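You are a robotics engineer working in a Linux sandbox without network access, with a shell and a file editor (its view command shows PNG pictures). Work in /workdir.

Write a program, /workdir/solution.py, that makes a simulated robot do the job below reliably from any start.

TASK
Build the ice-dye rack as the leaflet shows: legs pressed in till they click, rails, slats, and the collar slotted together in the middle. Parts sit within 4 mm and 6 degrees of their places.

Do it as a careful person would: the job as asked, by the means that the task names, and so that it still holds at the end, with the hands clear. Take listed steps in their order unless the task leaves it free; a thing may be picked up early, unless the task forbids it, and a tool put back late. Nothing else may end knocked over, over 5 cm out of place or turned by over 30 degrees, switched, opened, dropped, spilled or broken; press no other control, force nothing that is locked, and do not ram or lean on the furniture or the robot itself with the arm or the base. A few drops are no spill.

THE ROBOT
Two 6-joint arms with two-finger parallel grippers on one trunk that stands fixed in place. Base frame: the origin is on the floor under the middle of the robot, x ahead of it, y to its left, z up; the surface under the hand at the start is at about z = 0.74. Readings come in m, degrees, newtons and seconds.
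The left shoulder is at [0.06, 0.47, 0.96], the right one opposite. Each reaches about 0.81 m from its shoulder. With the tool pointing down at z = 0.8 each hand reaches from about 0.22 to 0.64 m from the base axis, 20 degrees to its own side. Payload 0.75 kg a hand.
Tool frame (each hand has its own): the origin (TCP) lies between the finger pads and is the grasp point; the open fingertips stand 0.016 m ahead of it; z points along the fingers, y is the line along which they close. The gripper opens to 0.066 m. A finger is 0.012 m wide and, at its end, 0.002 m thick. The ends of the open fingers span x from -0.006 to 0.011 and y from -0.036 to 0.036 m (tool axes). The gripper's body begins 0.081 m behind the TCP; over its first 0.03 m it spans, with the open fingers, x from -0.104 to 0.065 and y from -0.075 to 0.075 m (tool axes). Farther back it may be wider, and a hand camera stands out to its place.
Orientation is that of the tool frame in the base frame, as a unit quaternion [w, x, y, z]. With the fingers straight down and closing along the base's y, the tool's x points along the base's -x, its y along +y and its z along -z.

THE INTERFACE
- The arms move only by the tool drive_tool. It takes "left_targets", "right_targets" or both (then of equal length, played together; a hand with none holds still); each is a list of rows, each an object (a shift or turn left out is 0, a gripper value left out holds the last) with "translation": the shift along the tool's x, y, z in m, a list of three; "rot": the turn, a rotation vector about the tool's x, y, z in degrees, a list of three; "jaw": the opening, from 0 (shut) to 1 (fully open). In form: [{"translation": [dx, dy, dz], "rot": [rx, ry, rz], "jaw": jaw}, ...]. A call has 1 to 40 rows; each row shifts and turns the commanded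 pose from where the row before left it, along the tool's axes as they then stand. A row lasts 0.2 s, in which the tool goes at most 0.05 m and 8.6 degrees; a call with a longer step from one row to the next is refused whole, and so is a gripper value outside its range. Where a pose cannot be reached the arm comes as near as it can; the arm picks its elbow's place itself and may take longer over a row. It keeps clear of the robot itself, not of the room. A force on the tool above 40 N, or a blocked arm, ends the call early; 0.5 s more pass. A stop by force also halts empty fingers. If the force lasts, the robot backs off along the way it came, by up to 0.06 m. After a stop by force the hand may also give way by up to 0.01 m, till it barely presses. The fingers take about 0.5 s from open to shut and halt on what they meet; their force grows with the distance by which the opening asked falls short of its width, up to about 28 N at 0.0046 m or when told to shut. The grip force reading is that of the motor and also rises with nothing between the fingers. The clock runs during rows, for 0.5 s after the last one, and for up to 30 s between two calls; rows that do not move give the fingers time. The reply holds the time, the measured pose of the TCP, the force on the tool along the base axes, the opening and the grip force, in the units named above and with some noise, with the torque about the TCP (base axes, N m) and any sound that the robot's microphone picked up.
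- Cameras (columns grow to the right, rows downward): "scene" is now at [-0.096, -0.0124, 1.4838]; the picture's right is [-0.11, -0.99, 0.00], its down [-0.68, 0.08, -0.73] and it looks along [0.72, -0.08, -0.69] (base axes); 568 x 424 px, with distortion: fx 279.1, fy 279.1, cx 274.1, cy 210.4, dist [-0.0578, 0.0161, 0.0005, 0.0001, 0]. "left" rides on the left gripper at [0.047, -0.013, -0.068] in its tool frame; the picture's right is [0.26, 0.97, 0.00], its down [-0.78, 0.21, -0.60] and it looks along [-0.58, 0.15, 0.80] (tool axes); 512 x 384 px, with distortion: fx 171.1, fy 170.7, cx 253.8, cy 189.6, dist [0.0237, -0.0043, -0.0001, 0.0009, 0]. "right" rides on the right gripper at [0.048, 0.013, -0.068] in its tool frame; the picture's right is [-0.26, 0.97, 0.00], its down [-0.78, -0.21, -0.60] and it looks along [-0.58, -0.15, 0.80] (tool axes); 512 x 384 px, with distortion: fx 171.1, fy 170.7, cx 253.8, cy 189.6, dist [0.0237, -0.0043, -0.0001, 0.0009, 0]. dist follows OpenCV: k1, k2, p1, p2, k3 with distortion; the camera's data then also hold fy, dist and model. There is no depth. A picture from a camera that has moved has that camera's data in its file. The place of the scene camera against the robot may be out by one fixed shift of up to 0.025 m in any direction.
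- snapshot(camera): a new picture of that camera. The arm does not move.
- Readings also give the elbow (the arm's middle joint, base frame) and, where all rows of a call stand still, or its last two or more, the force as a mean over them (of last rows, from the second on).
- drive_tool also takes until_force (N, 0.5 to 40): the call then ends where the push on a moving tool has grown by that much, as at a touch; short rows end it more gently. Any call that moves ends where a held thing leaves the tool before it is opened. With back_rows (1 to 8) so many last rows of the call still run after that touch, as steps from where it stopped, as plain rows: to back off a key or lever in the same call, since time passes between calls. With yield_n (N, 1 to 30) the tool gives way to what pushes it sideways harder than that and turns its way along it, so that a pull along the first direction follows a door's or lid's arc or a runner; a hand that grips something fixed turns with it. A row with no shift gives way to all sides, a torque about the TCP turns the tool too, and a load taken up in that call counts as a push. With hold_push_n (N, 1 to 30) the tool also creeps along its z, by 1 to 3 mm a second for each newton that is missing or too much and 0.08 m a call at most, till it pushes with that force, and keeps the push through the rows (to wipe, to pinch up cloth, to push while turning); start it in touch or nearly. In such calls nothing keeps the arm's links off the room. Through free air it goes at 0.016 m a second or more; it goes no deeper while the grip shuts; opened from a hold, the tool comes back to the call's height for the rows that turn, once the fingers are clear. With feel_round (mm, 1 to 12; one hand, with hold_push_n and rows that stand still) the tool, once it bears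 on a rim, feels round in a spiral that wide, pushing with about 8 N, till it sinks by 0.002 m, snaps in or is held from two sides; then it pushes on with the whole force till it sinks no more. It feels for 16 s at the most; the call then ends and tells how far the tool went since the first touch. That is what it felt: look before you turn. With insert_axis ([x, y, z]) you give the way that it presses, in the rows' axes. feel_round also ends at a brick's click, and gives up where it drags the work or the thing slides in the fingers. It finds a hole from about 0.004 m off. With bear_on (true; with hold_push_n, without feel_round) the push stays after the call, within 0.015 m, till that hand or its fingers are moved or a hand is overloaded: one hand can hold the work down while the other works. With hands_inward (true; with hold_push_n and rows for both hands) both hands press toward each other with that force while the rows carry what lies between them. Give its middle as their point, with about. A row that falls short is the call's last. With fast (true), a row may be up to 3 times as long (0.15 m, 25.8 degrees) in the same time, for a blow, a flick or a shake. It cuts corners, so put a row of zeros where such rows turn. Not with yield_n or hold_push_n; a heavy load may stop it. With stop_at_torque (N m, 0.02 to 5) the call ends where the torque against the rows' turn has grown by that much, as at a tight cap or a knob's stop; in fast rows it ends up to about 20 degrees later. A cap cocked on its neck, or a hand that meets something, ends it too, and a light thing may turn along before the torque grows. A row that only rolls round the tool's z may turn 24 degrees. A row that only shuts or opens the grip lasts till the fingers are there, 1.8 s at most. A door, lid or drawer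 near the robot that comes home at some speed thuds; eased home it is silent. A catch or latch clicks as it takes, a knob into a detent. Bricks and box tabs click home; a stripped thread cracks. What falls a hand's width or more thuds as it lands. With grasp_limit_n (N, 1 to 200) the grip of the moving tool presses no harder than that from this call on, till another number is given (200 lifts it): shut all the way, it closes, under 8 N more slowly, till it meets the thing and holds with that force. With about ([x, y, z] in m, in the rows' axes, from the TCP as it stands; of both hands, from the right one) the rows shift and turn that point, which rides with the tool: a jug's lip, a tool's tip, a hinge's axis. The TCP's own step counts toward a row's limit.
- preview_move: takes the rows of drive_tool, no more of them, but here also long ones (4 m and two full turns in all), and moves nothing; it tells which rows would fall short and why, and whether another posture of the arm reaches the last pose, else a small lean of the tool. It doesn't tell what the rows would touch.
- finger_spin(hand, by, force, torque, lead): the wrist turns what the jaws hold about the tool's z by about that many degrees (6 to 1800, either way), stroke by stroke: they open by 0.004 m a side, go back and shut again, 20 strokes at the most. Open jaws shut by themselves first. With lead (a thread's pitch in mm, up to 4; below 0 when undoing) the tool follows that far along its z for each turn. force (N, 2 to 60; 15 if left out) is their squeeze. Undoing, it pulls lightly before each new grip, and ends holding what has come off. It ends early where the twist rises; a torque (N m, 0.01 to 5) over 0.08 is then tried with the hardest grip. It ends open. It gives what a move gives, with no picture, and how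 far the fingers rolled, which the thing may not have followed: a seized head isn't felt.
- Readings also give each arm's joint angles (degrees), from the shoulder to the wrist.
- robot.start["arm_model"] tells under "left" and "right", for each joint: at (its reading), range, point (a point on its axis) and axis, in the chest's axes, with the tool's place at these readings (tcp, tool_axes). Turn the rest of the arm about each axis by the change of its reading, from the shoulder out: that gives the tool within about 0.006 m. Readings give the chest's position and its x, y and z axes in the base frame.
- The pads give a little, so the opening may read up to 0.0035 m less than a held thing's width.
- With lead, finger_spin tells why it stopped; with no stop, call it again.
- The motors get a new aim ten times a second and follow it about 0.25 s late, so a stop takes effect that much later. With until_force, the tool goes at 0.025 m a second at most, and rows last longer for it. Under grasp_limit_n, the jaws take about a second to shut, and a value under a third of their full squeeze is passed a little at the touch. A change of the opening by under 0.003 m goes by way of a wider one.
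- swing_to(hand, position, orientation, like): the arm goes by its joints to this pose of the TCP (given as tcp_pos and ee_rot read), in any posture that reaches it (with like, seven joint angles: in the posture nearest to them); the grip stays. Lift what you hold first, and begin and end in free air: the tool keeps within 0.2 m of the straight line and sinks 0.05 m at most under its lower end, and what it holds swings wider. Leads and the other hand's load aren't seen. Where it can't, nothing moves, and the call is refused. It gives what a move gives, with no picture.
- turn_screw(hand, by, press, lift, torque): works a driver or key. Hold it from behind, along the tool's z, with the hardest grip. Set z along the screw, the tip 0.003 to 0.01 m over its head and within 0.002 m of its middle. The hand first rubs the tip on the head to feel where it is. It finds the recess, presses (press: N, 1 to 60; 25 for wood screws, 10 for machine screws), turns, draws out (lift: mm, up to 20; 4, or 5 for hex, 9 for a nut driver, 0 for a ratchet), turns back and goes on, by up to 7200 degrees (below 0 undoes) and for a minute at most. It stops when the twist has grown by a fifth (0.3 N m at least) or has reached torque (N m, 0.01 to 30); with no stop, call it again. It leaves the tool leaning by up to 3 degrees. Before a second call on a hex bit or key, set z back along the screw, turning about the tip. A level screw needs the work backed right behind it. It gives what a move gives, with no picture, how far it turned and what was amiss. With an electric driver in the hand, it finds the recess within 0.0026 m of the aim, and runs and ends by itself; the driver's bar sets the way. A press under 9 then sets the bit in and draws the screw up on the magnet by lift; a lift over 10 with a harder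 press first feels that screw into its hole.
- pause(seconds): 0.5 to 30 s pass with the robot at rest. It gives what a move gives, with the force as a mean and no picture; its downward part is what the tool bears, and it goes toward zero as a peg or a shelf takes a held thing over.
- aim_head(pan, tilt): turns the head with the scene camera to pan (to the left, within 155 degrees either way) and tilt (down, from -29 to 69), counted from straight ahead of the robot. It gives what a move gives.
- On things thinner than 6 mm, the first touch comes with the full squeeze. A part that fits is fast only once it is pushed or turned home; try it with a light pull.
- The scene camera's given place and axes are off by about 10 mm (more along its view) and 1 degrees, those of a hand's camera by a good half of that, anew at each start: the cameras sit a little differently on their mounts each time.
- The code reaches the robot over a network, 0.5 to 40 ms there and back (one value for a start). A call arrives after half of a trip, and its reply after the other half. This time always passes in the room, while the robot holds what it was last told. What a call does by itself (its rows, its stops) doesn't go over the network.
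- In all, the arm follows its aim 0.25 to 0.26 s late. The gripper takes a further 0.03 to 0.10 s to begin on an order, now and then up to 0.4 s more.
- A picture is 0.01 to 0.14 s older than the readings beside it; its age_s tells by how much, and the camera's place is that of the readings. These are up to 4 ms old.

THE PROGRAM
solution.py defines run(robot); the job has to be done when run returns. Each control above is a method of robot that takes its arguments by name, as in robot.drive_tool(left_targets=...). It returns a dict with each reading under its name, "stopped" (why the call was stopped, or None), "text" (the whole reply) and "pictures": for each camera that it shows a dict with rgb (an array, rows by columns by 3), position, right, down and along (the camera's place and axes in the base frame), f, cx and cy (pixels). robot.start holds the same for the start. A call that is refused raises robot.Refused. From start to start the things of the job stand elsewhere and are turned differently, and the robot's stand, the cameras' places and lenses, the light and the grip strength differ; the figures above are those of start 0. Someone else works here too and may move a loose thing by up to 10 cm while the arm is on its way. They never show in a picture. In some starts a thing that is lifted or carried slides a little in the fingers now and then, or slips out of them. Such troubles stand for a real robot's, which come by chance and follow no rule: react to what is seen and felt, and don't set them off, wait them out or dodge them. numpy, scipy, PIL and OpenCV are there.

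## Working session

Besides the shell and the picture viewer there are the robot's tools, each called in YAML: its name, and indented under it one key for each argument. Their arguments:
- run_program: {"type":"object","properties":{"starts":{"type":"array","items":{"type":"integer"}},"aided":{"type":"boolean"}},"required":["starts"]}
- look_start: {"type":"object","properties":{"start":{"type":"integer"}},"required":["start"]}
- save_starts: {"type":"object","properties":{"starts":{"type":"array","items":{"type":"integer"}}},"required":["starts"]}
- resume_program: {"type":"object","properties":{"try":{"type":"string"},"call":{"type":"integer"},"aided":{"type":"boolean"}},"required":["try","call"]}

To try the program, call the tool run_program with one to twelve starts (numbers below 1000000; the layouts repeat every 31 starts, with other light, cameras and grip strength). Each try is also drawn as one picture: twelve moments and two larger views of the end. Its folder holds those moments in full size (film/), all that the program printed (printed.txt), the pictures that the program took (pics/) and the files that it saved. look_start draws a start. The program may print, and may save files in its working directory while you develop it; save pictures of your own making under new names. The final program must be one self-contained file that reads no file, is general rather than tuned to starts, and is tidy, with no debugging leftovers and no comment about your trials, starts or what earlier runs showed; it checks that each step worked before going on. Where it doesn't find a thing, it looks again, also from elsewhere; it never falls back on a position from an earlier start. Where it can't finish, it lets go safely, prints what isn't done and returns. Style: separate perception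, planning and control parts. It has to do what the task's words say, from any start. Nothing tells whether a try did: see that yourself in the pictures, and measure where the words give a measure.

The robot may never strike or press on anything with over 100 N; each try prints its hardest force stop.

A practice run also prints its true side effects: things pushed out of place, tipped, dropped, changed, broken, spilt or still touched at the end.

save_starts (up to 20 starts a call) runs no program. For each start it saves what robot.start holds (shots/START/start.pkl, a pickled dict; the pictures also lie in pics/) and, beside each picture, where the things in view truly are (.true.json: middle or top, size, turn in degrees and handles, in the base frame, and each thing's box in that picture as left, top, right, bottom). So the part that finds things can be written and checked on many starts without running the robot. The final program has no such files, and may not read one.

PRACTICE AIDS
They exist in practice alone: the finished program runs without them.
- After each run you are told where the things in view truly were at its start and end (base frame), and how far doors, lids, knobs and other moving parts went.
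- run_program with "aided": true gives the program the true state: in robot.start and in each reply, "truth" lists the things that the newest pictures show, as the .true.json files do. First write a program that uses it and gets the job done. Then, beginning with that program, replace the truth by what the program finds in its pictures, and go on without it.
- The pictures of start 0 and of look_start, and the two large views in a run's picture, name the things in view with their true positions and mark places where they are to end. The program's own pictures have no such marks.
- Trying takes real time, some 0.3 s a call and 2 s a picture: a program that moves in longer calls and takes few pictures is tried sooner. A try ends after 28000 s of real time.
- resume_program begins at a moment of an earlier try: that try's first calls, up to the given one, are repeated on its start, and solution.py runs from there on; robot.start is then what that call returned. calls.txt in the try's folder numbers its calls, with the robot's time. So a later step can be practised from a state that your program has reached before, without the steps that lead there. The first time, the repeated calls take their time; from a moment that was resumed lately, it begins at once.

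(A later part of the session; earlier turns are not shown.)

```bash
cd /workdir; cat src/j_job.py src/i_skills.py
```

```text
# ======================================================================================
# The job
# ======================================================================================
class Builder:
    """Does one move at a time, each chosen from what is known to be done so far."""
    SURVEY = [(0.34, 0.30, 0.96, 0, 0), (0.50, 0.31, 0.94, 0, 15), (0.44, 0.08, 0.94, 20, 15)]
    TABLE_POINTS = [(0.32, 0.0), (0.33, -0.3), (0.5, -0.5), (0.68, -0.32), (0.5, -0.25), (0.66, 0.0), (0.48, 0.0),
                    (0.33, 0.3), (0.5, 0.25), (0.68, 0.3), (0.5, 0.45)]
    TOLERANCE = {'rail': 2.4, 'slat': 2.0, 'long wall': 1.8, 'short wall': 2.6}
    MOVES, SEARCHES = 150, 3

    def __init__(self, robot):
        self.robot, self.belief = robot, Belief(robot.start)
        self.eyes, self.planner, self.motion = Eyes(robot, self.belief), Planner(self.belief), Motion(robot, self.belief)
        self.skills = Skills(self.belief, self.eyes, self.planner, self.motion)
        self.seats = leaflet_seats(self.belief.pan)
        self.rng = np.random.default_rng(0)
        self.surveyed = self.reviewed = self.pan_goal = None
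        self.vain_searches = self.pan_moves = 0
        self.redone, self.losses = collections.Counter(), collections.Counter()

    def build(self):
        for _ in range(self.MOVES):
            try:
                if not self.next_move():
                    return
            except Stopped:
                self.reviewed = None
                with contextlib.suppress(Stopped):
                    self.skills.recover()

    def next_move(self):
        """Does the next thing that is due. Returns False when nothing is left that can be done."""
        belief, seats = self.belief, self.open_seats()
        step = seats[0].step if seats else None
        doubtful = [part for part in belief.parts if part.seat and not self.in_place(part, part.seat, 2.0)]
        if not self.surveyed:
            self.survey()
        elif belief.held():
            self.put_down(belief.held())
        elif self.motion.pops:
            self.unclick(self.motion.pops.pop())
        elif doubtful:
            self.confirm(doubtful[0], doubtful[0].seat, 2.0)
        elif belief.board.lost or any(part.lost and part.local is not None for part in belief.parts) or belief.pan.lost:
            return self.search()
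        elif self.reviewed != (step,) and step != self.seats[0].step:
            self.review(step)
        elif seats:
            return (self.arrange_pan() or self.clear_rack(seats[0]) or self.free_shut_in(seats) or any(map(self.space_walls, seats))
                    or self.fill([seat for seat in seats if seat.step == step]) or self.rethink())
        else:
            return False
        return True

    def open_seats(self):
        taken = [part.seat for part in self.belief.parts]
        return [seat for seat in self.seats if seat not in taken]

    # ---- finding the parts ---------------------------------------------------------
    def survey(self):
        """A look from the head, then closer ones from both hands, which also show how each arm is off."""
        motion, eyes = self.motion, self.eyes
        self.robot.aim_head(pan=0, tilt=50)
        for hand in HANDS:
            motion.anchor(hand)
        self.skills.park(*HANDS)
        eyes.sweep('scene', COUNTS)
        for place in self.SURVEY:
            for group in [HANDS] if place[1] > 0.2 else [HANDS[:1], HANDS[1:]]:
                goals = {hand: tool_pose(hand, *(place if hand in group else Skills.PARKED)) for hand in HANDS}
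                motion.follow({hand: [motion.joints(hand, T)] for hand, T in goals.items()}, FULL_OPENING, rest=2)
                for hand, data in [(hand, eyes.shoot(hand)) for hand in group]:
                    eyes.study(hand, data, self.belief.parts, list(COUNTS)[1:])
        self.surveyed = True
        self.search()

    def search(self):
        """Looks for missing parts where they were last seen, from the head, and then all over the table."""
        belief = self.belief
        lost = [part for part in belief.parts[1:] if part.lost and part.local is not None]
        last_seen = [belief.pose(part)[:3, 3] for part in lost]
        self.losses.update(lost)
        elusive = [part for part in lost if self.losses[part] % 2 == 0 and part is not belief.pan]
        for part in elusive:
            belief.mislay(part)
        for point in last_seen + [None] + last_seen + [np.array([x, y, BOARD_TOP]) for x, y in self.TABLE_POINTS]:
            if not belief.missing():
                break
            if point is None:
                self.skills.park(*HANDS)
                self.eyes.sweep('scene', belief.missing())
            else:
                views = list(itertools.islice(self.planner.viewpoints(point, 0.24), 3))
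                for hand, T in views and [views[self.rng.integers(len(views)) if self.vain_searches or elusive else 0]]:
                    self.skills.visit(hand, T)
                    self.eyes.sweep(hand, belief.missing())
        for part in belief.parts[2:]:
            if part.lost:
                belief.forget(part)
        self.vain_searches += bool(belief.missing())
        return not (belief.pan.lost or belief.board.lost) or self.vain_searches < self.SEARCHES

    def rethink(self):
        """With no move at hand, looks at everything afresh and allows for moving the pan again."""
        self.vain_searches += 1
        if self.vain_searches > self.SEARCHES:
            return False
        for part in self.belief.loose(self.open_seats()[0].kind):
            self.belief.loosen(part, self.belief.wander(part))
            self.inspect(part)
        self.pan_moves, self.reviewed = 0, None
        return self.search()

    # ---- checking ------------------------------------------------------------------
    def in_place(self, part, seat, grace=0.0):
        """Whether a part is believed to sit in its seat. A leg has clicked, which is proof enough.

        The mark is well inside the 4 mm allowed; it comes nearer to them for a seat that has been done over.
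        """
        if part.kind == 'leg':
            return True
        shift, turn = self.planner.off_seat(part, seat)
        allowed = min(3.6, min(3.1, self.TOLERANCE[part.kind] + grace) + 0.25 * self.redone[seat])
        return not part.lost and shift < allowed * MM and turn < 4.5 * DEG

    def unclick(self, point):
        """A pop was heard with a hand at point: the nearest leg no longer counts as pressed in."""
        legs = [leg for leg in self.belief.of_kind('leg') if leg.seat]
        for leg in sorted(legs, key=lambda leg: norm(self.belief.pose(leg)[:3, 3] - point))[:1]:
            leg.seat = None
            self.belief.attach(leg, None)
            self.belief.loosen(leg, self.belief.wander(leg))
            self.inspect(leg)

    def inspect(self, part):
        """Looks at a part from up to three sides, till it shows well."""
        for hand, T in itertools.islice(self.planner.viewpoints(self.belief.pose(part)[:3, 3], 0.2), 3):
            self.skills.visit(hand, T)
            match = self.eyes.sweep(hand).matches.get(part)
            if match and match.clear and match.seen > 0.35:
                return

    def confirm(self, part, seat, grace):
        """Takes a fresh look at a part that seems to be off its seat, and acts if it is."""
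        belief = self.belief
        if part.lost:
            belief.shift(part, belief.pose(seat.base) @ seat.nearest(part.local))
        belief.loosen(part, belief.wander(part))
        belief.pin(part, seat.base, seat.nearest(part.local), seat.grip())
        self.inspect(part)
        if not self.in_place(part, seat, grace):
            self.reseat(part, seat)

    def reseat(self, part, seat):
        """Eases a part into its seat if it is near enough; otherwise it counts as loose from now on."""
        belief, planner = self.belief, self.planner
        self.redone[seat] += 1
        easy = planner.can_ease(part, seat) and self.redone[seat] % 4
        plan = planner.direct(part, planner.spots(part), Seat(part.kind, belief.pose(part))) if easy else NO_PLAN
        if not plan.pick:
            part.seat = None
            belief.attach(part, None)
        elif way := self.skills.ease_in(part, plan.pick, seat):
            self.accept(part, seat, self.skills.release(part, way, seat))

    def review(self, step):
        """Looks the rack over from two sides before the next step is begun."""
        belief = self.belief
        built = [part for part in belief.parts if part.seat]
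        for part in built:
            if part.kind != 'leg':
                belief.loosen(part, 0.01 * belief.wander(part))
        top = max(belief.pose(part)[2, 3] for part in built)
        for hand, T in itertools.islice(self.planner.viewpoints(np.r_[belief.pose(belief.pan)[:2, 3], top], 0.21), 2):
            self.skills.visit(hand, T)
            self.eyes.sweep(hand)
        self.reviewed = (step,)

    # ---- building ------------------------------------------------------------------
    def arrange_pan(self):
        """Brings the pan within easy reach, first clearing its way. Returns whether that took a move."""
        belief, planner, pan = self.belief, self.planner, self.belief.pan
        if self.pan_moves == 0:
            self.pan_goal = planner.pan_place(self.open_seats())
        self.pan_moves += 1
        if self.pan_goal is not None and self.pan_moves < 12 and differs(belief.pose(pan), self.pan_goal, 14, 180):
            lane = np.vstack([apply(T, pan.shape.corners) for T in (belief.pose(pan), self.pan_goal)])
            for part in planner.in_the_way(self.pan_goal):
                if self.move(planner.aside(part, planner.spots(part), belief.pose(part)[:2, 3], [lane])):
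                    return True
            plan = planner.direct(pan, planner.spots(pan), Seat('pan', self.pan_goal))
            if plan.pick:
                self.skills.drag_pan(plan)
                self.inspect(pan)
                return True
        self.pan_goal = None
        return False

    def clear_rack(self, seat):
        """Sets aside the topmost thing on the rack that isn't due yet. Returns whether there was one."""
        belief, planner = self.belief, self.planner
        early = [part for part in belief.things() if part.seat and part.seat.step > seat.step]
        early += [part for part in belief.loose() if part.kind != seat.kind and planner.over_pan(part)]
        early.sort(key=lambda part: (-belief.pose(part)[2, 3] - 0.01 * (part.kind == 'short wall')))
        return any(self.move(planner.aside(part, planner.spots(part), belief.pose(part)[:2, 3])) for part in early)

    def free_shut_in(self, seats):
        """Fetches a part that the growing rack would shut in. Returns whether there was one."""
        belief, planner = self.belief, self.planner
        for part in planner.shut_in(seats):
            if self.move(planner.aside(part, planner.spots(part), (0.38, math.copysign(0.33, belief.pose(part)[1, 3])))):
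                return True
        return False

    def space_walls(self, seat):
        """Rights a long wall if the two stand too wide or narrow for this seat. Returns whether that took a move."""
        excess = {wall: abs(slot[0]) / MM - 46 for wall, slot in self.planner.slots(seat).items()}
        if len(excess) < 2 or abs(sum(excess.values())) < 2.4 + 0.5 * sum(self.redone[wall.seat] for wall in excess):
            return False
        wall = max(excess, key=lambda wall: abs(excess[wall]))
        self.reseat(wall, wall.seat)
        return True

    def fill(self, seats):
        """Fills one of the seats: with a part that lies on the rack if there is one, else the farthest seat first."""
        belief, planner = self.belief, self.planner
        loose = belief.loose(seats[0].kind)
        for parts, order in (([part for part in loose if planner.over_pan(part)], 1), (loose, -1)):
            if parts:
                middle = np.mean([belief.pose(part)[:3, 3] for part in parts], 0)
                for seat in sorted(seats, key=lambda seat: order * norm(planner.goal(seat)[:3, 3] - middle)):
                    if self.move(planner.choose(parts, seat)):
                        return True
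        return any(self.move(planner.make_room(part)) for part in loose)

    def move(self, plan):
        """Carries a plan out as far as it goes; next time, other grasps are preferred. Returns False if there is no plan."""
        if plan.pick:
            self.planner.mishaps[plan.part, plan.pick.grasp] += 0.3
            if self.skills.pick_up(plan.part, plan.pick):
                self.deliver(plan.part, plan.seat)
            if plan.part.lost:
                self.reviewed = None
        return bool(plan.pick)

    def deliver(self, part, seat):
        """Takes the held part to a seat, by way of the other hand if need be, and lets go of it there."""
        skills, misses = self.skills, 0
        for _ in range(7):
            plan = self.planner.transfer(part, skills.holding(part), seat) if skills.still_held(part) else NO_PLAN
            if not plan.pick or misses == (2 if part.kind == 'slat' else 4) or self.belief.pan.lost and seat.base:
                return
            if plan.taker:
                skills.hand_over(part, plan)
                continue
            offset = self.rng.normal(size=6) * (MM, MM, 0, 0, 0, 0.4 * DEG) * (misses > 1)
            if skills.lower(part, plan.place, seat, offset):
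                view = skills.release(part, plan.place, seat)
                return self.accept(part, seat, view) if seat.base else None
            misses += 1
            self.belief.loosen(self.belief.pan, 0.03 * self.belief.wander(self.belief.pan))

    def accept(self, part, seat, view):
        """Has a part that was just let go of confirmed, unless it is plainly seen to sit well."""
        match = view.matches.get(part)
        if part.kind != 'leg' and not (match and match.good and self.in_place(part, seat)):
            self.confirm(part, seat, 0.4)
        if not self.open_seats():
            self.reviewed = None

    def put_down(self, part):
        """Sets a held part down on a free place."""
        plan = self.planner.aside(part, self.skills.holding(part), self.belief.pose(part)[:2, 3])
        if plan.pick:
            self.deliver(part, plan.seat)
        if self.belief.held():
            self.skills.let_go(part)

    def finish(self):
        """Lets go, takes the hands clear, and says what isn't done."""
        with contextlib.suppress(Stopped):
            if self.belief.held():
                self.put_down(self.belief.held())
            self.skills.park(*HANDS)
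        undone = collections.Counter(seat.kind for seat in self.open_seats())
        print('Not done: ' + ', '.join(f'{count} x {kind}' for kind, count in undone.items()) if undone else 'The rack is built.')


def run(robot):
    builder = Builder(robot)
    with contextlib.suppress(robot.Refused):
< truncated lines 295-299 >
...=============================
# Control, part 2: taking, handing over, lowering and letting go
# ======================================================================================
def tool_pose(hand, x, y, z, inward=0, pitch=0):
    """A pose on the hand's own side, with the fingers turned inward and pitched forward from straight down."""
    side = 1 if hand == 'left' else -1
    return pose((x, side * y, z), rot(EZ * -side * inward * DEG) @ rot(EY * -pitch * DEG) @ TOOL_DOWN)


def differs(A, B, shift, turn):
    """Whether two poses differ by more than so many mm or degrees."""
    change = difference(A, B)
    return norm(change[:3]) > shift * MM or norm(change[3:]) > turn * DEG


class Approach:
    """A hand's way to a goal. tool(level) is its pose level short of the goal; points() ride with the tool.

    The soft joints are most exact in small steps that all go one way, so it never steps back.
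    An upward force of more than TOUCH newtons is more than their friction accounts for.
    """
    TOUCH = 5.0

    def __init__(self, motion, hand, tool, points):
        self.motion, self.hand, self.tool, self.points = motion, hand, tool, points
        self.level, self.up = 0.0, unit((tool(1) - tool(0.5))[:3, 3])

    def _offsets(self):
        return apply(self.motion.belief.pose(self.hand), self.points()) - apply(self.tool(self.level), self.points())

    def height(self):
        return self.level + float((self._offsets() @ self.up).mean())

    def beside(self):
        return float(np.linalg.norm(cross(self._offsets(), self.up), axis=1).max())

    def jump(self, level, opening=None):
        self.level = level
        self.motion.line(self.hand, self.tool(level), opening, rest=1)

    def creep(self, low, step=3 * MM, slack=np.inf):
        """Steps on to the level low, and till the hand is within slack of it. Returns False at a touch."""
        stalls = 0
        while stalls < 5 and (self.level > low or self.height() > low + slack):
            height = self.height()
            self.level = min(self.level, max(low, min(self.level, height) - step, height - step - 4 * MM))
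            self.motion.steer(self.hand, self.tool(self.level))
            if self.motion.upthrust(self.hand) * self.up[2] > self.TOUCH:
                return False
            stalls = stalls + 1 if self.height() > height - 0.5 * MM else 0
        return True

    def settle(self, tolerance, tries=3):
        """Steers on the spot till the hand is in line."""
        for _ in range(tries):
            if self.beside() > tolerance:
                self.level = min(self.level, self.height())
                self.motion.steer(self.hand, self.tool(self.level))
        return self.beside() <= tolerance


class Skills:
    PARKED = (0.40, 0.398, 1.0, 12)
    PUSHES = {'leg': (4, 7, 10, 13, 16, 19), 'rail': (3,), 'slat': (), 'long wall': (), 'short wall': (2, 4)}

    def __init__(self, belief, eyes, planner, motion):
        self.belief, self.eyes, self.planner, self.motion = belief, eyes, planner, motion
        self.grasp = None

    # ---- moving --------------------------------------------------------------------
    def travel(self, hand, T, opening=None, rest=1):
        self.motion.anchor(hand)
        self.motion.forget_trim(hand)
        self.motion.follow({hand: self.planner.route(hand, self.motion.joints(hand, T))}, opening, rest)
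        self.motion.anchor(hand)

    def park(self, *hands):
        for hand in sorted(hands, key=lambda hand: -self.belief.pose(hand)[2, 3]):
            T = tool_pose(hand, *self.PARKED)
            if differs(self.belief.pose(hand), T, 40, 25):
                self.travel(hand, T, rest=0)

    def visit(self, hand, T):
        """Takes an open hand to a place to look from."""
        self.park(OTHER[hand])
        self.travel(hand, T, FULL_OPENING, rest=2)

    def lift(self, hand, height, pace=0.015):
        self.motion.forget_trim(hand)
        self.motion.line(hand, shifted(self.belief.pose(hand), EZ * height), pace=pace)

    def recover(self):
        """After a stop: sees what is still held, frees the other fingers, and lifts low hands clear."""
        belief = self.belief
        self.motion.rest(HANDS[0], 3)
        part = belief.held()
        holder = part.parent if part and self.still_held(part) else None
        for hand in sorted(HANDS, key=lambda hand: hand == holder):
            if hand != holder:
                self.motion.grip(hand, belief.gap[hand] / MM + 12)
            if belief.pose(hand)[2, 3] < 0.93:
                self.lift(hand, 0.06)

    # ---- taking --------------------------------------------------------------------
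    def take(self, part, way):
        """Closes a hand on the part, looking twice on the way. Fails if the part isn't as the plan had it."""
        belief, motion, hand = self.belief, self.motion, way.hand
        planned = belief.pose(part)

        def tool(gap):
            return way.backed_off(belief.pose(part), gap)

        def as_planned():
            self.eyes.look(hand, part)
            return not part.lost and not differs(belief.pose(part), planned, 12, 10)

        wide = next((o for o in (FULL_OPENING, 48) if o > way.opening and self.planner.room(tool(0.06), o, part) > 8 * MM), way.opening)
        self.travel(hand, tool(0.07), wide)
        if not as_planned():
            return False
        approach = Approach(motion, hand, tool, lambda: [EZ * 0.012])
        approach.jump(0.026, way.opening)
        if as_planned():
            if approach.creep(0.014, 6 * MM):
                approach.settle((way.opening - way.grasp.width) * MM / 5)
                approach.creep(0, 5 * MM, slack=2.5 * MM)
            if -4.5 * MM < approach.height() < SHORTFALL[part.kind] and approach.beside() < 4.5 * MM:
                excess = motion.grip(hand, 0) - way.grasp.width
                if -5 < excess < 2:
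                    return True
                motion.grip(hand, way.opening)
                if excess < 0 and part.parent not in HANDS:
                    belief.mislay(part)
            belief.loosen(part, belief.wander(part))
            self.planner.mishaps[part, way.grasp] += 0.7
        motion.forget_trim(hand)
        motion.line(hand, way.backed_off(planned, 0.07))
        return False

    def hold(self, part, way):
        """The closed fingers centre and square the part; along them it stays as it was."""
        belief, grasp = self.belief, way.grasp
        change = difference(inv(belief.pose(way.hand)) @ way.backed_off(belief.pose(part), 0), np.eye(4))
        local = nudged(np.eye(4), change * (1, 0, 1, 0, 1, 0)) @ inv(way.symmetry @ grasp.T)
        arm, unsure = lever(local[:3, 3]), 1 if grasp.start is grasp.T else 2.5
        doubt = spread(np.array([1.0, 0.2, unsure]), np.array([0.5, 1.5 * unsure, 0.3]))
        belief.put(part, local, arm @ doubt @ arm.T, way.hand)
        part.seat = None
        self.grasp = Grasp(inv(local), way.symmetry[:3, :3] @ grasp.approach, grasp.width, slacks=grasp.slacks)

    def holding(self, part):
        """The held part as a source for the planner."""
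        self.grasp.T = self.grasp.start = inv(part.local)
        return [Held(part.parent, self.grasp)]

    def still_held(self, part):
        """Whether the fingers still stand on the part; if not, it counts as lost below the hand."""
        if part.parent in HANDS and self.belief.gap[part.parent] / MM < self.grasp.width - 5:
            self.belief.mislay(part)
        return part.parent in HANDS

    def pick_up(self, part, way):
        self.park(OTHER[way.hand])
        if not self.take(part, way):
            return False
        self.hold(part, way)
        self.lift(way.hand, 0.06, pace=0.012)
        return self.still_held(part)

    def hand_over(self, part, plan):
        belief, motion, giver, grasp = self.belief, self.motion, part.parent, self.grasp
        self.travel(giver, plan.meeting @ inv(part.local))
        motion.steer(giver, plan.meeting @ inv(part.local), rest=2)
        belief.loosen(part, 0.1 * belief.wander(part))
        self.eyes.look(giver, part)
        if self.still_held(part) and self.take(part, plan.taker):
            away = -belief.pose(part)[:3, :3] @ grasp.approach
            self.hold(part, plan.taker)
            motion.grip(giver, grasp.width + grasp.slacks[0][0])
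            motion.forget_trim(giver)
            motion.line(giver, shifted(belief.pose(giver), away * 0.06))
            self.park(giver)
        else:
            self.planner.mishaps[part, plan.taker.grasp] += 0.3
            self.park(plan.taker.hand)

    def drag_pan(self, plan):
        """Pinches the pan's rim and slides the pan over the board."""
        belief, motion, pan, hand = self.belief, self.motion, self.belief.pan, plan.pick.hand
        self.park(OTHER[hand])
        if not self.take(pan, plan.pick):
            return
        start, way = belief.pose(hand), (plan.seat.T - belief.pose(pan))[:3, 3] * (1, 1, 0)
        with contextlib.suppress(Stopped):
            motion.line(hand, shifted(start, way + EZ * MM), pace=0.006, rest=1)
        motion.relax(hand)
        belief.shift(pan, shifted(belief.pose(pan), (belief.pose(hand) - start)[:3, 3] * (1, 1, 0)))
        belief.loosen(pan, belief.wander(pan))
        motion.grip(hand, plan.pick.opening)
        self.lift(hand, 0.09)

    # ---- placing -------------------------------------------------------------------
    def way_down(self, part, way, seat, offset=np.zeros(6)):
        """The held part's way into a seat. Once it is guided, it takes what guides it along to the right place."""
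        def tool(height):
            T = blend(self.belief.pose(seat.base) @ seat.T, self.planner.goal(seat), ramp(height, 4 * MM, 11 * MM))
            return nudged(T @ way.symmetry, offset + np.r_[EZ * height, 0, 0, 0]) @ inv(part.local)

        return Approach(self.motion, way.hand, tool, lambda: apply(part.local, part.shape.corners))

    def lower(self, part, way, seat, offset):
        """Lines the part up over its seat and lets it down. If it doesn't get home, it is lifted clear again."""
        belief, motion, hand = self.belief, self.motion, way.hand
        approach = self.way_down(part, way, seat, offset)
        hover = approach.tool(seat.entry + HOVER)
        self.travel(hand, hover)
        belief.loosen(part, 0.1 * belief.wander(part))
        self.eyes.look(hand, belief.pan, part)
        if not self.still_held(part) or belief.pan.lost or differs(approach.tool(seat.entry + HOVER), hover, 25, 8):
            return False
        approach.jump(seat.entry + 0.021)
        if not seat.base:
            approach.creep(0, 6 * MM, slack=2 * MM)
            return self.still_held(part)
        self.eyes.look(hand, belief.pan)
        with contextlib.suppress(Stopped):
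            if (self.fit if seat.entry else self.stand)(part, seat, approach):
                return self.still_held(part)
        motion.relax(hand)
        self.lift(hand, seat.entry + 0.015 - approach.height(), pace=0.008)
        return False

    def stand(self, part, seat, approach):
        """Brings a part that nothing guides down onto its place; a few times over, if it comes out beside it."""
        for tolerance in np.array([0.9, 1.1, 1.3, 2.0]) * MM:
            if approach.creep(4 * MM):
                approach.settle(tolerance, 2)
                approach.creep(MM, slack=2 * MM)
            if approach.beside() < tolerance or approach.height() > 5 * MM:
                break
            if tolerance < 2 * MM:
                approach.jump(0.016)
        return approach.height() < 5 * MM and approach.beside() < 2.5 * MM

    def fit(self, part, seat, approach):
        """Lets a part down into what guides it, and home. Returns whether it got there."""
        self.motion.sounds.clear()
        if approach.creep(seat.entry + 3 * MM):
            if not approach.settle(1.3 * MM) and not approach.settle(3 * MM, 1):
                return False
            free = approach.creep(3 * MM)
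            if part.kind == 'leg' and approach.height() < seat.guided:
                approach.jump(-2 * MM)
            elif free:
                approach.settle(1.5 * MM, 2)
                approach.creep(-1.5 * MM, slack=2.7 * MM)
        return self.press(part, seat, approach)

    def press(self, part, seat, approach):
        """Pushes a part harder and harder, as far as its kind allows, till it is home: a leg, till it clicks."""
        def home(slack):
            return 'snap' in self.motion.sounds if part.kind == 'leg' else approach.height() < slack

        for force in self.PUSHES[part.kind]:
            if home(3 * MM) or (force > 7 and approach.height() > seat.guided):
                break
            self.motion.bear(part.parent, force, self.belief.pose(part)[:3, 3])
        return home(seat.guided)

    def ease_in(self, part, way, seat):
        """Takes a part that sits nearly right and slides it into place. Returns how it is held, or None."""
        self.park(OTHER[way.hand])
        if self.take(part, way):
            symmetry = inv(seat.T) @ seat.nearest(inv(self.belief.pose(seat.base)) @ self.belief.pose(part))
            self.hold(part, way)
            way = Way(way.hand, self.grasp, symmetry, 0.0, way.opening)
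            approach = self.way_down(part, way, seat)
            approach.level = approach.height()
            with contextlib.suppress(Stopped):
                approach.creep(MM)
                approach.settle(0.9 * MM, 6)
                self.press(part, seat, approach)
            return way

    def release(self, part, way, seat):
        """Lets go, draws the hand up, and looks whether the part has settled where it should."""
        belief, motion, hand = self.belief, self.motion, way.hand
        motion.relax(hand)
        belief.attach(part, seat.base)
        belief.loosen(part, 0.1 * belief.wander(part))
        belief.loosen(belief.pan, 0.02 * belief.wander(belief.pan))
        if seat.base:
            part.seat = seat
            belief.pin(part, seat.base, seat.nearest(part.local), seat.grip())
        motion.grip(hand, way.opening)
        self.lift(hand, 0.06)
        motion.follow({hand: []}, FULL_OPENING, rest=2)
        return self.eyes.look(hand, belief.pan, part)

    def let_go(self, part):
        """The last resort for a part with no place to go: it is lowered where the hand parks, and let go of."""
        hand = part.parent
        self.park(hand)
        bodies = (part.shape, part.local), (make_gripper(66), np.eye(4))
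        with contextlib.suppress(Stopped):
            for _ in range(20):
                gap = min(self.planner.gap_to_things(shape, self.belief.pose(hand) @ T, [], 0.06) for shape, T in bodies)
                if gap < 0.012:
                    break
                self.lift(hand, 0.008 - gap)
        self.motion.grip(hand, FULL_OPENING)
        self.belief.mislay(part)
        self.lift(hand, 0.08)
```

```bash
cd /workdir; cat src/e_belief.py src/h_control.py src/z_debug.py
```

```text
# ======================================================================================
# Perception, part 2: one Kalman filter over the cameras, the arms and the parts
# ======================================================================================
class Part:
    """A thing on the table. Its pose is kept relative to its parent: None (the room), a hand, or the pan.

    A lost part didn't show where it was expected; it stays an obstacle there until it is found or forgotten.
    One without sightings can't be tracked, only found afresh.
    """

    def __init__(self, kind, rows):
        self.kind, self.shape, self.rows = kind, SHAPES[kind], rows
        self.parent = self.local = None
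        self.lost = True
        self.sightings = 0
        self.seat = None


class Belief:
    """The estimated errors of the scene camera and both arms, the parts' poses, and their joint covariance."""

    def __init__(self, start):
        self.arms = {hand: Arm(start, hand) for hand in HANDS}
        self.rows = {'scene': slice(0, 6), 'left': slice(6, 36), 'right': slice(36, 66)}
        self.errors = np.zeros(66)
        kinds = [kind for kind, count in COUNTS.items() for _ in range(count + SPARES.get(kind, 0))]
        self.parts = [Part(kind, slice(66 + 6 * i, 72 + 6 * i)) for i, kind in enumerate(kinds)]
        self.board, self.pan = self.parts[:2]
        doubt = np.r_[np.full(3, 15 * MM), np.full(3, 1.0 * DEG), Arm.DOUBT, Arm.DOUBT, np.zeros(6 * len(kinds))]
        self.P = np.diag(doubt ** 2)
        self.q, self.gap, self.seen_at = {}, {}, {}
        self.read(start)

    def read(self, reading):
        for hand in HANDS:
            self.q[hand] = self.arms[hand].inverse(read_pose(reading, hand))
            self.gap[hand] = max(0.0, reading[hand + '_finger_gap'])
        self._cache = {}

    def error(self, hand):
        return self.errors[self.rows[hand]]

    def pose(self, thing):
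        return self.locate(thing)[0]

    def locate(self, thing):
        """The pose of a hand or a part, and the Jacobian from the filter's state to its nudge."""
        if thing not in self._cache:
            T, J = np.eye(4), np.zeros((6, len(self.P)))
            if thing in HANDS:
                T, J[:, self.rows[thing]] = self.arms[thing].true_pose(self.q[thing], self.error(thing))
            elif thing is not None:
                T, J = self._child(thing.parent, thing.local, thing.rows)
            self._cache[thing] = T, J
        return self._cache[thing]

    def _child(self, parent, local, rows):
        base, J = self.locate(parent)
        T = base @ local
        J = lever(T[:3, 3] - base[:3, 3]) @ J
        J[:, rows] += both(base[:3, :3])
        return T, J

    def camera(self, name, given):
        if name == 'scene':
            return self._child(None, nudged(given, self.errors[self.rows[name]]), self.rows[name])
        end = self.rows[name].stop
        return self._child(name, nudged(self.arms[name].mount, self.error(name)[Arm.MOUNT]), slice(end - 6, end))

    def relative(self, located, origin):
        """The pose of one located thing and the Jacobian of its nudge as seen from another."""
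        (T, J), (base, J_base) = located, origin
        return T, J - lever(T[:3, 3] - base[:3, 3]) @ J_base

    def doubt(self, thing, origin):
        """The covariance of thing's pose relative to origin, in the room's axes."""
        J = self.relative(self.locate(thing), self.locate(origin))[1]
        return J @ self.P @ J.T

    def loosen(self, part, covariance):
        """Adds doubt, given in the room's axes, to a part's pose."""
        turn = both(self.pose(part.parent)[:3, :3])
        self.P[part.rows, part.rows] += turn.T @ covariance @ turn

    def wander(self, part):
        """How far a part may have been jogged, or have slid in the fingers."""
        T = self.pose(part)
        if part.parent in HANDS:
            tool = self.pose(part.parent)
            arm = lever(T[:3, 3] - tool[:3, 3])
            return arm @ spread(np.array([5, 0.2, 5]), np.array([0.6, 7, 0.4]), tool[:3, :3]) @ arm.T
        if part is self.pan:
            return spread(np.array([8, 8, 0.1]), np.array([0.02, 0.02, 3]))
        if part.kind == 'leg':
            return spread(6, np.array([5, 5, 0.1]), T[:3, :3])
        if part.parent is None and apply(T, part.shape.corners)[:, 2].min() < BOARD_TOP + 0.012:
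            return spread(np.array([7, 7, 1.5]), np.array([1.2, 1.2, 4]))
        return spread(np.array([8, 5, 3]), np.array([4, 2.5, 4]), T[:3, :3])

    def age(self, hand):
        """The arm's local error is only as well known as the posture is near that of the last picture."""
        keep = math.exp(-norm(self.q[hand] - self.seen_at.get(hand, self.q[hand])) / (30 * DEG))
        self.seen_at[hand] = self.q[hand]
        rows = np.arange(len(self.P))[self.rows[hand]][Arm.SLACK]
        self.errors[rows] *= keep
        self.P[rows] *= keep
        self.P[:, rows] *= keep
        self.P[rows, rows] += (1 - keep ** 2 + 0.04) * Arm.DOUBT[Arm.SLACK] ** 2
        self._cache = {}

    def put(self, part, T, covariance, parent=None):
        """Starts a part afresh at a pose in its parent's frame."""
        part.parent, part.local = parent, T
        self.P[part.rows] = self.P[:, part.rows] = 0
        self.P[part.rows, part.rows] = covariance
        self._cache = {}

    def forget(self, part):
        self.put(part, None, np.zeros((6, 6)))
        part.lost, part.seat, part.sightings = True, None, 0

    def mislay(self, part):
        """The part isn't where it was taken to be. It has to be found afresh, first near that place."""
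        x, y, _ = self.pose(part)[:3, 3]
        self.put(part, flat_pose(x, y, BOARD_TOP, 0), spread(20, 5))
        part.lost, part.seat, part.sightings = True, None, 0

    def drop_doubles(self):
        """Where two entries have come to mean the same part, forgets the less trusted one."""
        for part in sorted(self.loose(), key=lambda part: part.sightings):
            if any(other is not part and not other.lost and coincide(part.shape, self.pose(part), self.pose(other))
                   for other in self.of_kind(part.kind)):
                self.forget(part)

    def attach(self, part, parent):
        """From now on the part rides with parent."""
        origin = self.locate(parent)
        T, J = self.relative(self.locate(part), origin)
        F = np.eye(len(self.P))
        F[part.rows] = both(origin[0][:3, :3]).T @ J
        self.P = F @ self.P @ F.T
        part.parent, part.local = parent, inv(origin[0]) @ T
        self._cache = {}

    def shift(self, part, T):
        """Moves a part's estimate to T and leaves its covariance."""
        part.local = inv(self.pose(part.parent)) @ T
        self._cache = {}

    def fuse(self, predict, measured, information, pull=np.zeros(6)):
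        """Iterated update by a measured pose. predict() gives the expected pose and its Jacobian."""
        total = np.zeros(len(self.P))
        for _ in range(3):
            expected, H = predict()
            cross_covariance = self.P @ H.T
            gain = cross_covariance @ np.linalg.inv(np.eye(6) + information @ H @ cross_covariance)
            step = gain @ (information @ (difference(measured, expected) + H @ total) + pull) - total
            total += step
            self._correct(step)
            if np.abs(step).max() < 0.003:
                break
        self.P -= gain @ information @ cross_covariance.T
        self.P = (self.P + self.P.T) / 2

    def _correct(self, step):
        self.errors += step[:len(self.errors)]
        for part in self.parts:
            if part.local is not None:
                part.local = nudged(part.local, step[part.rows])
        self._cache = {}

    def pin(self, thing, origin, T, information):
        """Fuses the knowledge that thing lies at T in origin's frame; information is in origin's axes."""
        def predict():
            base = self.locate(origin)
            placed, J = self.relative(self.locate(thing), base)
            return inv(base[0]) @ placed, both(base[0][:3, :3]).T @ J

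        self.fuse(predict, T, information)

    def of_kind(self, kind):
        return [part for part in self.parts if part.kind == kind]

    def loose(self, kind=None):
        """The parts that lie about, neither seated nor held."""
        return [part for part in self.parts[2:] if kind in (None, part.kind)
                and not part.lost and part.seat is None and part.parent not in HANDS]

    def things(self):
        """The pan and every part that may be in the way of a hand."""
        return [part for part in self.parts[1:] if part.local is not None and part.parent not in HANDS]

    def held(self):
        return next((part for part in self.parts if part.parent in HANDS), None)

    def is_fast(self, part):
        return part is self.board or (part.kind == 'leg' and part.seat is not None)

    def can_vanish(self, part):
        """Whether a poor match may mean that the part has gone: not so with what is held, clicked in or built upon."""
        if part is self.pan:
            return not any(rail.seat and not rail.lost for rail in self.of_kind('rail'))
        return part.parent not in HANDS and not self.is_fast(part)

    def missing(self):
        """The kinds of which not all parts are known."""
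        return [kind for kind, count in COUNTS.items() if sum(not part.lost for part in self.of_kind(kind)) < count]


# ======================================================================================
# Control, part 1: soft joints, with friction fed forward and the rest corrected from the readings
# ======================================================================================
FULL_OPENING = 66.0


class Stopped(Exception):
    """The robot ended a move early."""


class Motion:
    """Drives the hands to true poses. Openings are in mm."""
    SAG = np.array([0, 0.18, 0.12, 0, 0.3, 0]) * DEG
    FRICTION, LOADED_FRICTION = np.array([[0.15, 0.5, 0.38, 0.17, 0.2, 0.15], [0, 0.08, 0, 0, 0, 0]]) * DEG
    MOST_STEPS = 80
    STIFFNESS = np.array([43, 265, 227, 10.4, 37, 10.4])

    def __init__(self, robot, belief):
        self.robot, self.belief = robot, belief
        self.sounds, self.pops = [], []
        self.reply = robot.start
        self.aim = {hand: read_pose(robot.start, hand) for hand in HANDS}
        self.steps = dict.fromkeys(HANDS, np.inf)
        self.goal = dict(belief.q)
        self.side = {hand: np.zeros(6) for hand in HANDS}
        self.trim = {hand: np.zeros(6) for hand in HANDS}

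    def _rows_to(self, hand, extra=0.0):
        """Rows that take the command to where it brings the joints to their goal, and extra beyond."""
        arm, load = self.belief.arms[hand], np.zeros(6)
        load[arm.PITCHES] = arm.load(self.goal[hand])
        lag = (self.FRICTION + self.LOADED_FRICTION * np.abs(load)) * self.side[hand] - self.SAG * load + self.trim[hand]
        start, end, rows = self.aim[hand], arm.forward(self.goal[hand] + lag + extra), []
        span = difference(end, start)
        count = max(1, math.ceil(max(norm(span[:3]) / 0.048, norm(span[3:]) / (8.4 * DEG))))
        self.steps[hand] += count
        for i in range(count):
            reached = blend(start, end, (i + 1) / count)
            step, self.aim[hand] = inv(self.aim[hand]) @ reached, reached
            rows.append({'translation': step[:3, 3].tolist(), 'rot': (rotvec(step[:3, :3]) / DEG).tolist()})
        return rows

    def _rows_along(self, hand, path, pace):
        """Rows through a list of joint readings, at about pace metres a row."""
        arm, rows = self.belief.arms[hand], []
        for q in path:
            poses = [arm.forward(between) for between in np.linspace(self.goal[hand], q, 4)]
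            spans = [difference(b, a) for a, b in zip(poses, poses[1:])]
            count = max(1, math.ceil(3 * max(max(norm(s[:3]) / pace, norm(s[3:]) / (7.5 * DEG)) for s in spans)))
            for between in np.linspace(self.goal[hand], q, count + 1)[1:]:
                self.side[hand] = (self.side[hand] + (between - self.goal[hand]) / (0.5 * DEG)).clip(-1, 1)
                self.goal[hand] = between
                rows += self._rows_to(hand)
        return rows

    def send(self, rows):
        """Plays each hand's rows."""
        count = max(map(len, rows.values()))
        for first in range(0, count, 40):
            targets = {hand + '_targets': (own + [{}] * count)[first:min(count, first + 40)] for hand, own in rows.items()}
            self._heed(self.robot.drive_tool(**targets), rows)

    def _heed(self, reply, hands):
        """Takes in the reply to a move. After one that ended early, the commands stand about where the hands are."""
        self.reply = reply
        self.belief.read(reply)
        heard = re.findall(r'\w+', str(reply.get('heard', '')))
        self.sounds += heard
        if 'pop' in heard:
            self.pops.append(min((self.belief.pose(hand)[:3, 3] for hand in hands), key=lambda point: point[2]))
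        trouble = reply['stopped'] or next((key for key in reply if 'out of reach' in key), None)
        if trouble:
            for hand in HANDS if reply['stopped'] else hands:
                self.aim[hand] = read_pose(reply, hand)
                self.steps[hand] = np.inf
                self._stand(hand)
            raise Stopped(trouble)

    def anchor(self, hand):
        """Rows are steps from a commanded pose that is never told. Now and then a swing in free air sets it anew."""
        if self.steps[hand] > self.MOST_STEPS or np.abs(self.goal[hand] - self.belief.q[hand]).max() > 3 * DEG:
            x, y, z, w = Rotation.from_matrix(self.aim[hand][:3, :3]).as_quat().tolist()
            with contextlib.suppress(self.robot.Refused):
                self._heed(self.robot.swing_to(hand=hand, position=self.aim[hand][:3, 3].tolist(), orientation=[w, x, y, z],
                                               like=list(self.reply[hand + '_joint angles'])), [hand])
                self.steps[hand] = 0

    def _stand(self, hand):
        self.goal[hand], self.side[hand], self.trim[hand] = self.belief.q[hand], np.zeros(6), np.zeros(6)

    def follow(self, paths, opening=None, rest=1, pace=0.04):
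        """Takes one hand or both through lists of joint readings."""
        rows = {hand: self._rows_along(hand, path, pace) + [{}] * rest for hand, path in paths.items()}
        if opening is not None:
            for own in rows.values():
                own[len(own) // 2] = dict(own[len(own) // 2], jaw=min(1.0, opening / FULL_OPENING))
        self.send(rows)

    def joints(self, hand, T):
        return self.belief.arms[hand].reading_for(T, self.belief.error(hand))

    def line(self, hand, T, opening=None, rest=0, pace=0.015):
        """A straight move."""
        start = self.belief.arms[hand].true_pose(self.goal[hand], self.belief.error(hand))[0]
        count = max(1, math.ceil(norm(T[:3, 3] - start[:3, 3]) / pace))
        self.follow({hand: [self.joints(hand, blend(start, T, (i + 1) / count)) for i in range(count)]}, opening, rest)

    def steer(self, hand, T, rest=0):
        """A short move that also makes up for half of what the joints missed of the last one."""
        self.trim[hand] = (self.trim[hand] + 0.5 * (self.goal[hand] - self.belief.q[hand])).clip(-1.2 * DEG, 1.2 * DEG)
        self.line(hand, T, rest=rest)

    def upthrust(self, hand):
        return self.reply[hand + '_ft_force'][2]

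    def forget_trim(self, hand):
        self.trim[hand] = np.zeros(6)

    def bear(self, hand, force, point):
        """Pushes straight down through a point with about force newtons, until the hand's next move."""
        _, axes, points = self.belief.arms[hand].chain(self.goal[hand] + self.belief.error(hand)[Arm.OFFSETS])
        self.send({hand: self._rows_to(hand, -force * cross(axes, point - points)[:, 2] / self.STIFFNESS) + [{}]})

    def relax(self, hand):
        """Takes the command back to where the hand is, so that it pushes nothing."""
        self._stand(hand)
        self.send({hand: self._rows_to(hand)})

    def grip(self, hand, opening):
        """Sets the fingers and returns the opening that they reach."""
        self.send({hand: [{'jaw': min(1.0, opening / FULL_OPENING)}]})
        return self.belief.gap[hand] / MM

    def rest(self, hand, rows=1):
        self.send({hand: [{}] * rows})


# ---------------- debug layer (never part of the final program) ----------------
import pickle, time, os
np.set_printoptions(precision=1, suppress=True, linewidth=200)
KIND={'drip pan':'pan','notched rail':'rail','rack slat':'slat','rack leg':'leg','long collar wall':'long wall','short collar wall':'short wall'}
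class Dbg:
    f=None; n=0; b=None; depth=0; truth=None; calls=[]; t=0
def say(*a):
    if Dbg.f is None: Dbg.f=open('debug.txt','w',buffering=1)
    print('%6.1f %4.0f'%(Dbg.t,time.process_time()),' '*Dbg.depth,*a,file=Dbg.f)
def name(x):
    if isinstance(x,Part): return '%s%d'%(x.kind[:2],(x.rows.start-66)//6)
    if isinstance(x,Way):
        G=x.grasp.T; return '%s[site %s%s lean %.0f open %.0f c%.1f]'%(x.hand[0],G[:3,3]*1000,'' if x.grasp.start is G else ' askew',math.degrees(math.asin(np.clip(cross(x.grasp.approach,G[:3,2])@G[:3,1],-1,1))),x.opening,x.cost)
    if isinstance(x,Seat): return 'seat(%s %.0f %.0f)'%(x.kind,*(x.T[:2,3]*1000))
    if isinstance(x,Plan): return 'plan c%.1f %s %s%s -> %s %s'%(x.cost,name(x.part),name(x.pick),' HANDOVER' if x.taker else '',name(x.place),name(x.seat))
    if hasattr(x,"matches"): return ""
    if isinstance(x,np.ndarray): return str(x[:3,3]*1000) if x.shape==(4,4) else str(x*1000)
    if isinstance(x,(tuple,list)): return '('+' '.join(map(name,x))+')'
    if isinstance(x,float): return '%.4g'%x
    return '' if callable(x) else str(x)
def traced(cls,fn,quiet=False):
    if not hasattr(cls,fn): return
    orig=getattr(cls,fn)
    def wrapper(self,*a,**k):
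        if not quiet: say('>',fn,*[name(x) for x in a])
        Dbg.depth+=1
        try: r=orig(self,*a,**k)
        finally: Dbg.depth-=1
        if r is not None or quiet: say('<',fn,*([name(x) for x in a] if quiet else []),'=',name(r))
        return r
    setattr(cls,fn,wrapper)
for fn in 'survey search rethink inspect confirm reseat review move deliver put_down unclick finish'.split(): traced(Builder,fn)
for fn in 'recover take hand_over drag_pan lower release let_go ease_in rake'.split(): traced(Skills,fn)
traced(Planner,'pan_place',True)
_accept=Builder.accept
def accept(self,part,seat,match):
    own=difference(self.belief.pose(part),self.belief.pose(seat.base)@seat.T); R=self.belief.pose(seat.base)[:3,:3]
    sh,tn=self.planner.off_seat(part,seat); say('ACCEPT?',name(part),R.T@own[:3]*1000,'%.1f mm %.1f deg'%(sh*1000,tn/DEG)); _accept(self,part,seat,match)
Builder.accept=accept
def _wrap_fit(fn):
    orig=getattr(Skills,fn)
    def w(self,part,seat,approach):
        r=None
        try: r=orig(self,part,seat,approach); return r
        finally: say('DESCENDED',r,'h %.1f beside %.1f'%(approach.height()*1000,approach.beside()*1000),self.motion.sounds)
    setattr(Skills,fn,w)
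_wrap_fit('fit'); _wrap_fit('stand')
_next=Builder.next_move
def next_move(self):
    if Dbg.t>CAP: say('TIME CAP'); return False
    return _next(self)
Builder.next_move=next_move
CAP=1500
_bear=Motion.bear
def bear(self,hand,force,point):
    a=self.belief.pose(hand); _bear(self,hand,force,point); say('bear',force,'moved',difference(self.belief.pose(hand),a)[:3]*1000,'F',np.array(self.reply[hand+'_ft_force']))
Motion.bear=bear
_finish=Builder.finish
def finish(self):
    _finish(self); dump()
    for p in self.belief.parts:
        if p.seat: say('END',name(p),name(p.seat),(p.local-p.seat.T)[:3,3]*1000)
Builder.finish=finish
traced(Motion,'grip',True)
_init=Builder.__init__
def init(self,robot):
    _init(self,robot); Dbg.b=self; os.makedirs('looks',exist_ok=True)
    pickle.dump({k:v for k,v in robot.start.items()},open('looks/start.pkl','wb'))
Builder.__init__=init
def state(b):
    e,P,parts=b.errors.copy(),b.P.copy(),[dict(vars(p)) for p in b.parts]
    for d in parts:
        d.pop('shape'); d['parent']=b.parts.index(d['parent']) if isinstance(d['parent'],Part) else d['parent']
        d['seat']=d['seat'] and {k:v for k,v in vars(d['seat']).items() if k!='base'}
    return e,P.astype(np.float64),parts,dict(b.q),dict(b.gap),dict(b.seen_at)
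_shoot=Eyes.shoot
def shoot(self,camera):
    r=self.robot.snapshot(camera=camera); Dbg.truth=r.get('truth'); return r['pictures'][camera]
Eyes.shoot=shoot
_study=Eyes.study
def study(self,camera,data,parts,search=()):
    b=self.belief; Dbg.n+=1
    ok,png=cv2.imencode('.png',np.asarray(data['rgb'],np.uint8))
    pickle.dump((state(b),camera,dict(data,rgb=png),[b.parts.index(p) for p in parts],list(search),Dbg.truth),open('looks/%03d.pkl'%Dbg.n,'wb'))
    before={p:inv(b.pose(camera))@b.pose(p) for p in parts if p.local is not None and camera in HANDS}
    v=_study(self,camera,data,parts,search); out=[]
    for p,m in v.matches.items():
        txt='%s:%.2f/%.1f%s'%(name(p),m.score,m.seen,'' if m.good else ' LOST' if p.lost else ' bad')
        if p in before and p in parts[:2]:
            d=difference(inv(b.pose(camera))@b.pose(p),before[p]); txt+=' d%s %s'%(d[:3]*1000,d[3:]/DEG)
        out.append(txt)
    say('look',Dbg.n,camera,' '.join(out))
    return v
Eyes.study=study
_send=Motion.send
def send(self,rows):
    try: _send(self,rows)
    finally:
        rep=self.reply; Dbg.t=rep['t']
        Dbg.calls.append({k:v for k,v in rep.items() if k not in('truth','pictures','text')}|{'aim':dict(self.aim),'goal':dict(self.goal),'side':dict(self.side),'trim':dict(self.trim),'held':bool(self.belief.held()),'rows':{h:len(x) for h,x in rows.items()}})
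        if rep['stopped']: say('STOPPED',rep['stopped'])
        if any('out of reach' in k for k in rep): say('STOPPED',rep['text'][:200].replace('\n',' '),[v for k,v in rep.items() if 'out of reach' in k])
        if rep.get('heard'): say('SOUND',repr(rep['heard']))
Motion.send=send
_anchor=Motion.anchor
def anchor(self,hand):
    r=self.reply; was=self.steps[hand]>self.MOST_STEPS; d=(self.goal[hand]-self.belief.q[hand])/DEG; _anchor(self,hand)
    if self.reply is not r or was: say('ANCHOR',hand,'adrift' if was else d,'refused' if self.reply is r else 'moved %s'%(difference(read_pose(self.reply,hand),read_pose(r,hand))[:3]*1000))
Motion.anchor=anchor
_steer=Motion.steer
def steer(self,hand,T,*a,**k):
    r=_steer(self,hand,T,*a,**k); d=difference(self.belief.pose(hand),T)
    say('steer z%.1f err'%(T[2,3]*1000),d[:3]*1000,d[3:]/DEG,'F',np.array(self.reply[hand+'_ft_force'])); return r
Motion.steer=steer
def dump(): pickle.dump(Dbg.calls,open('calls.pkl','wb'))
```

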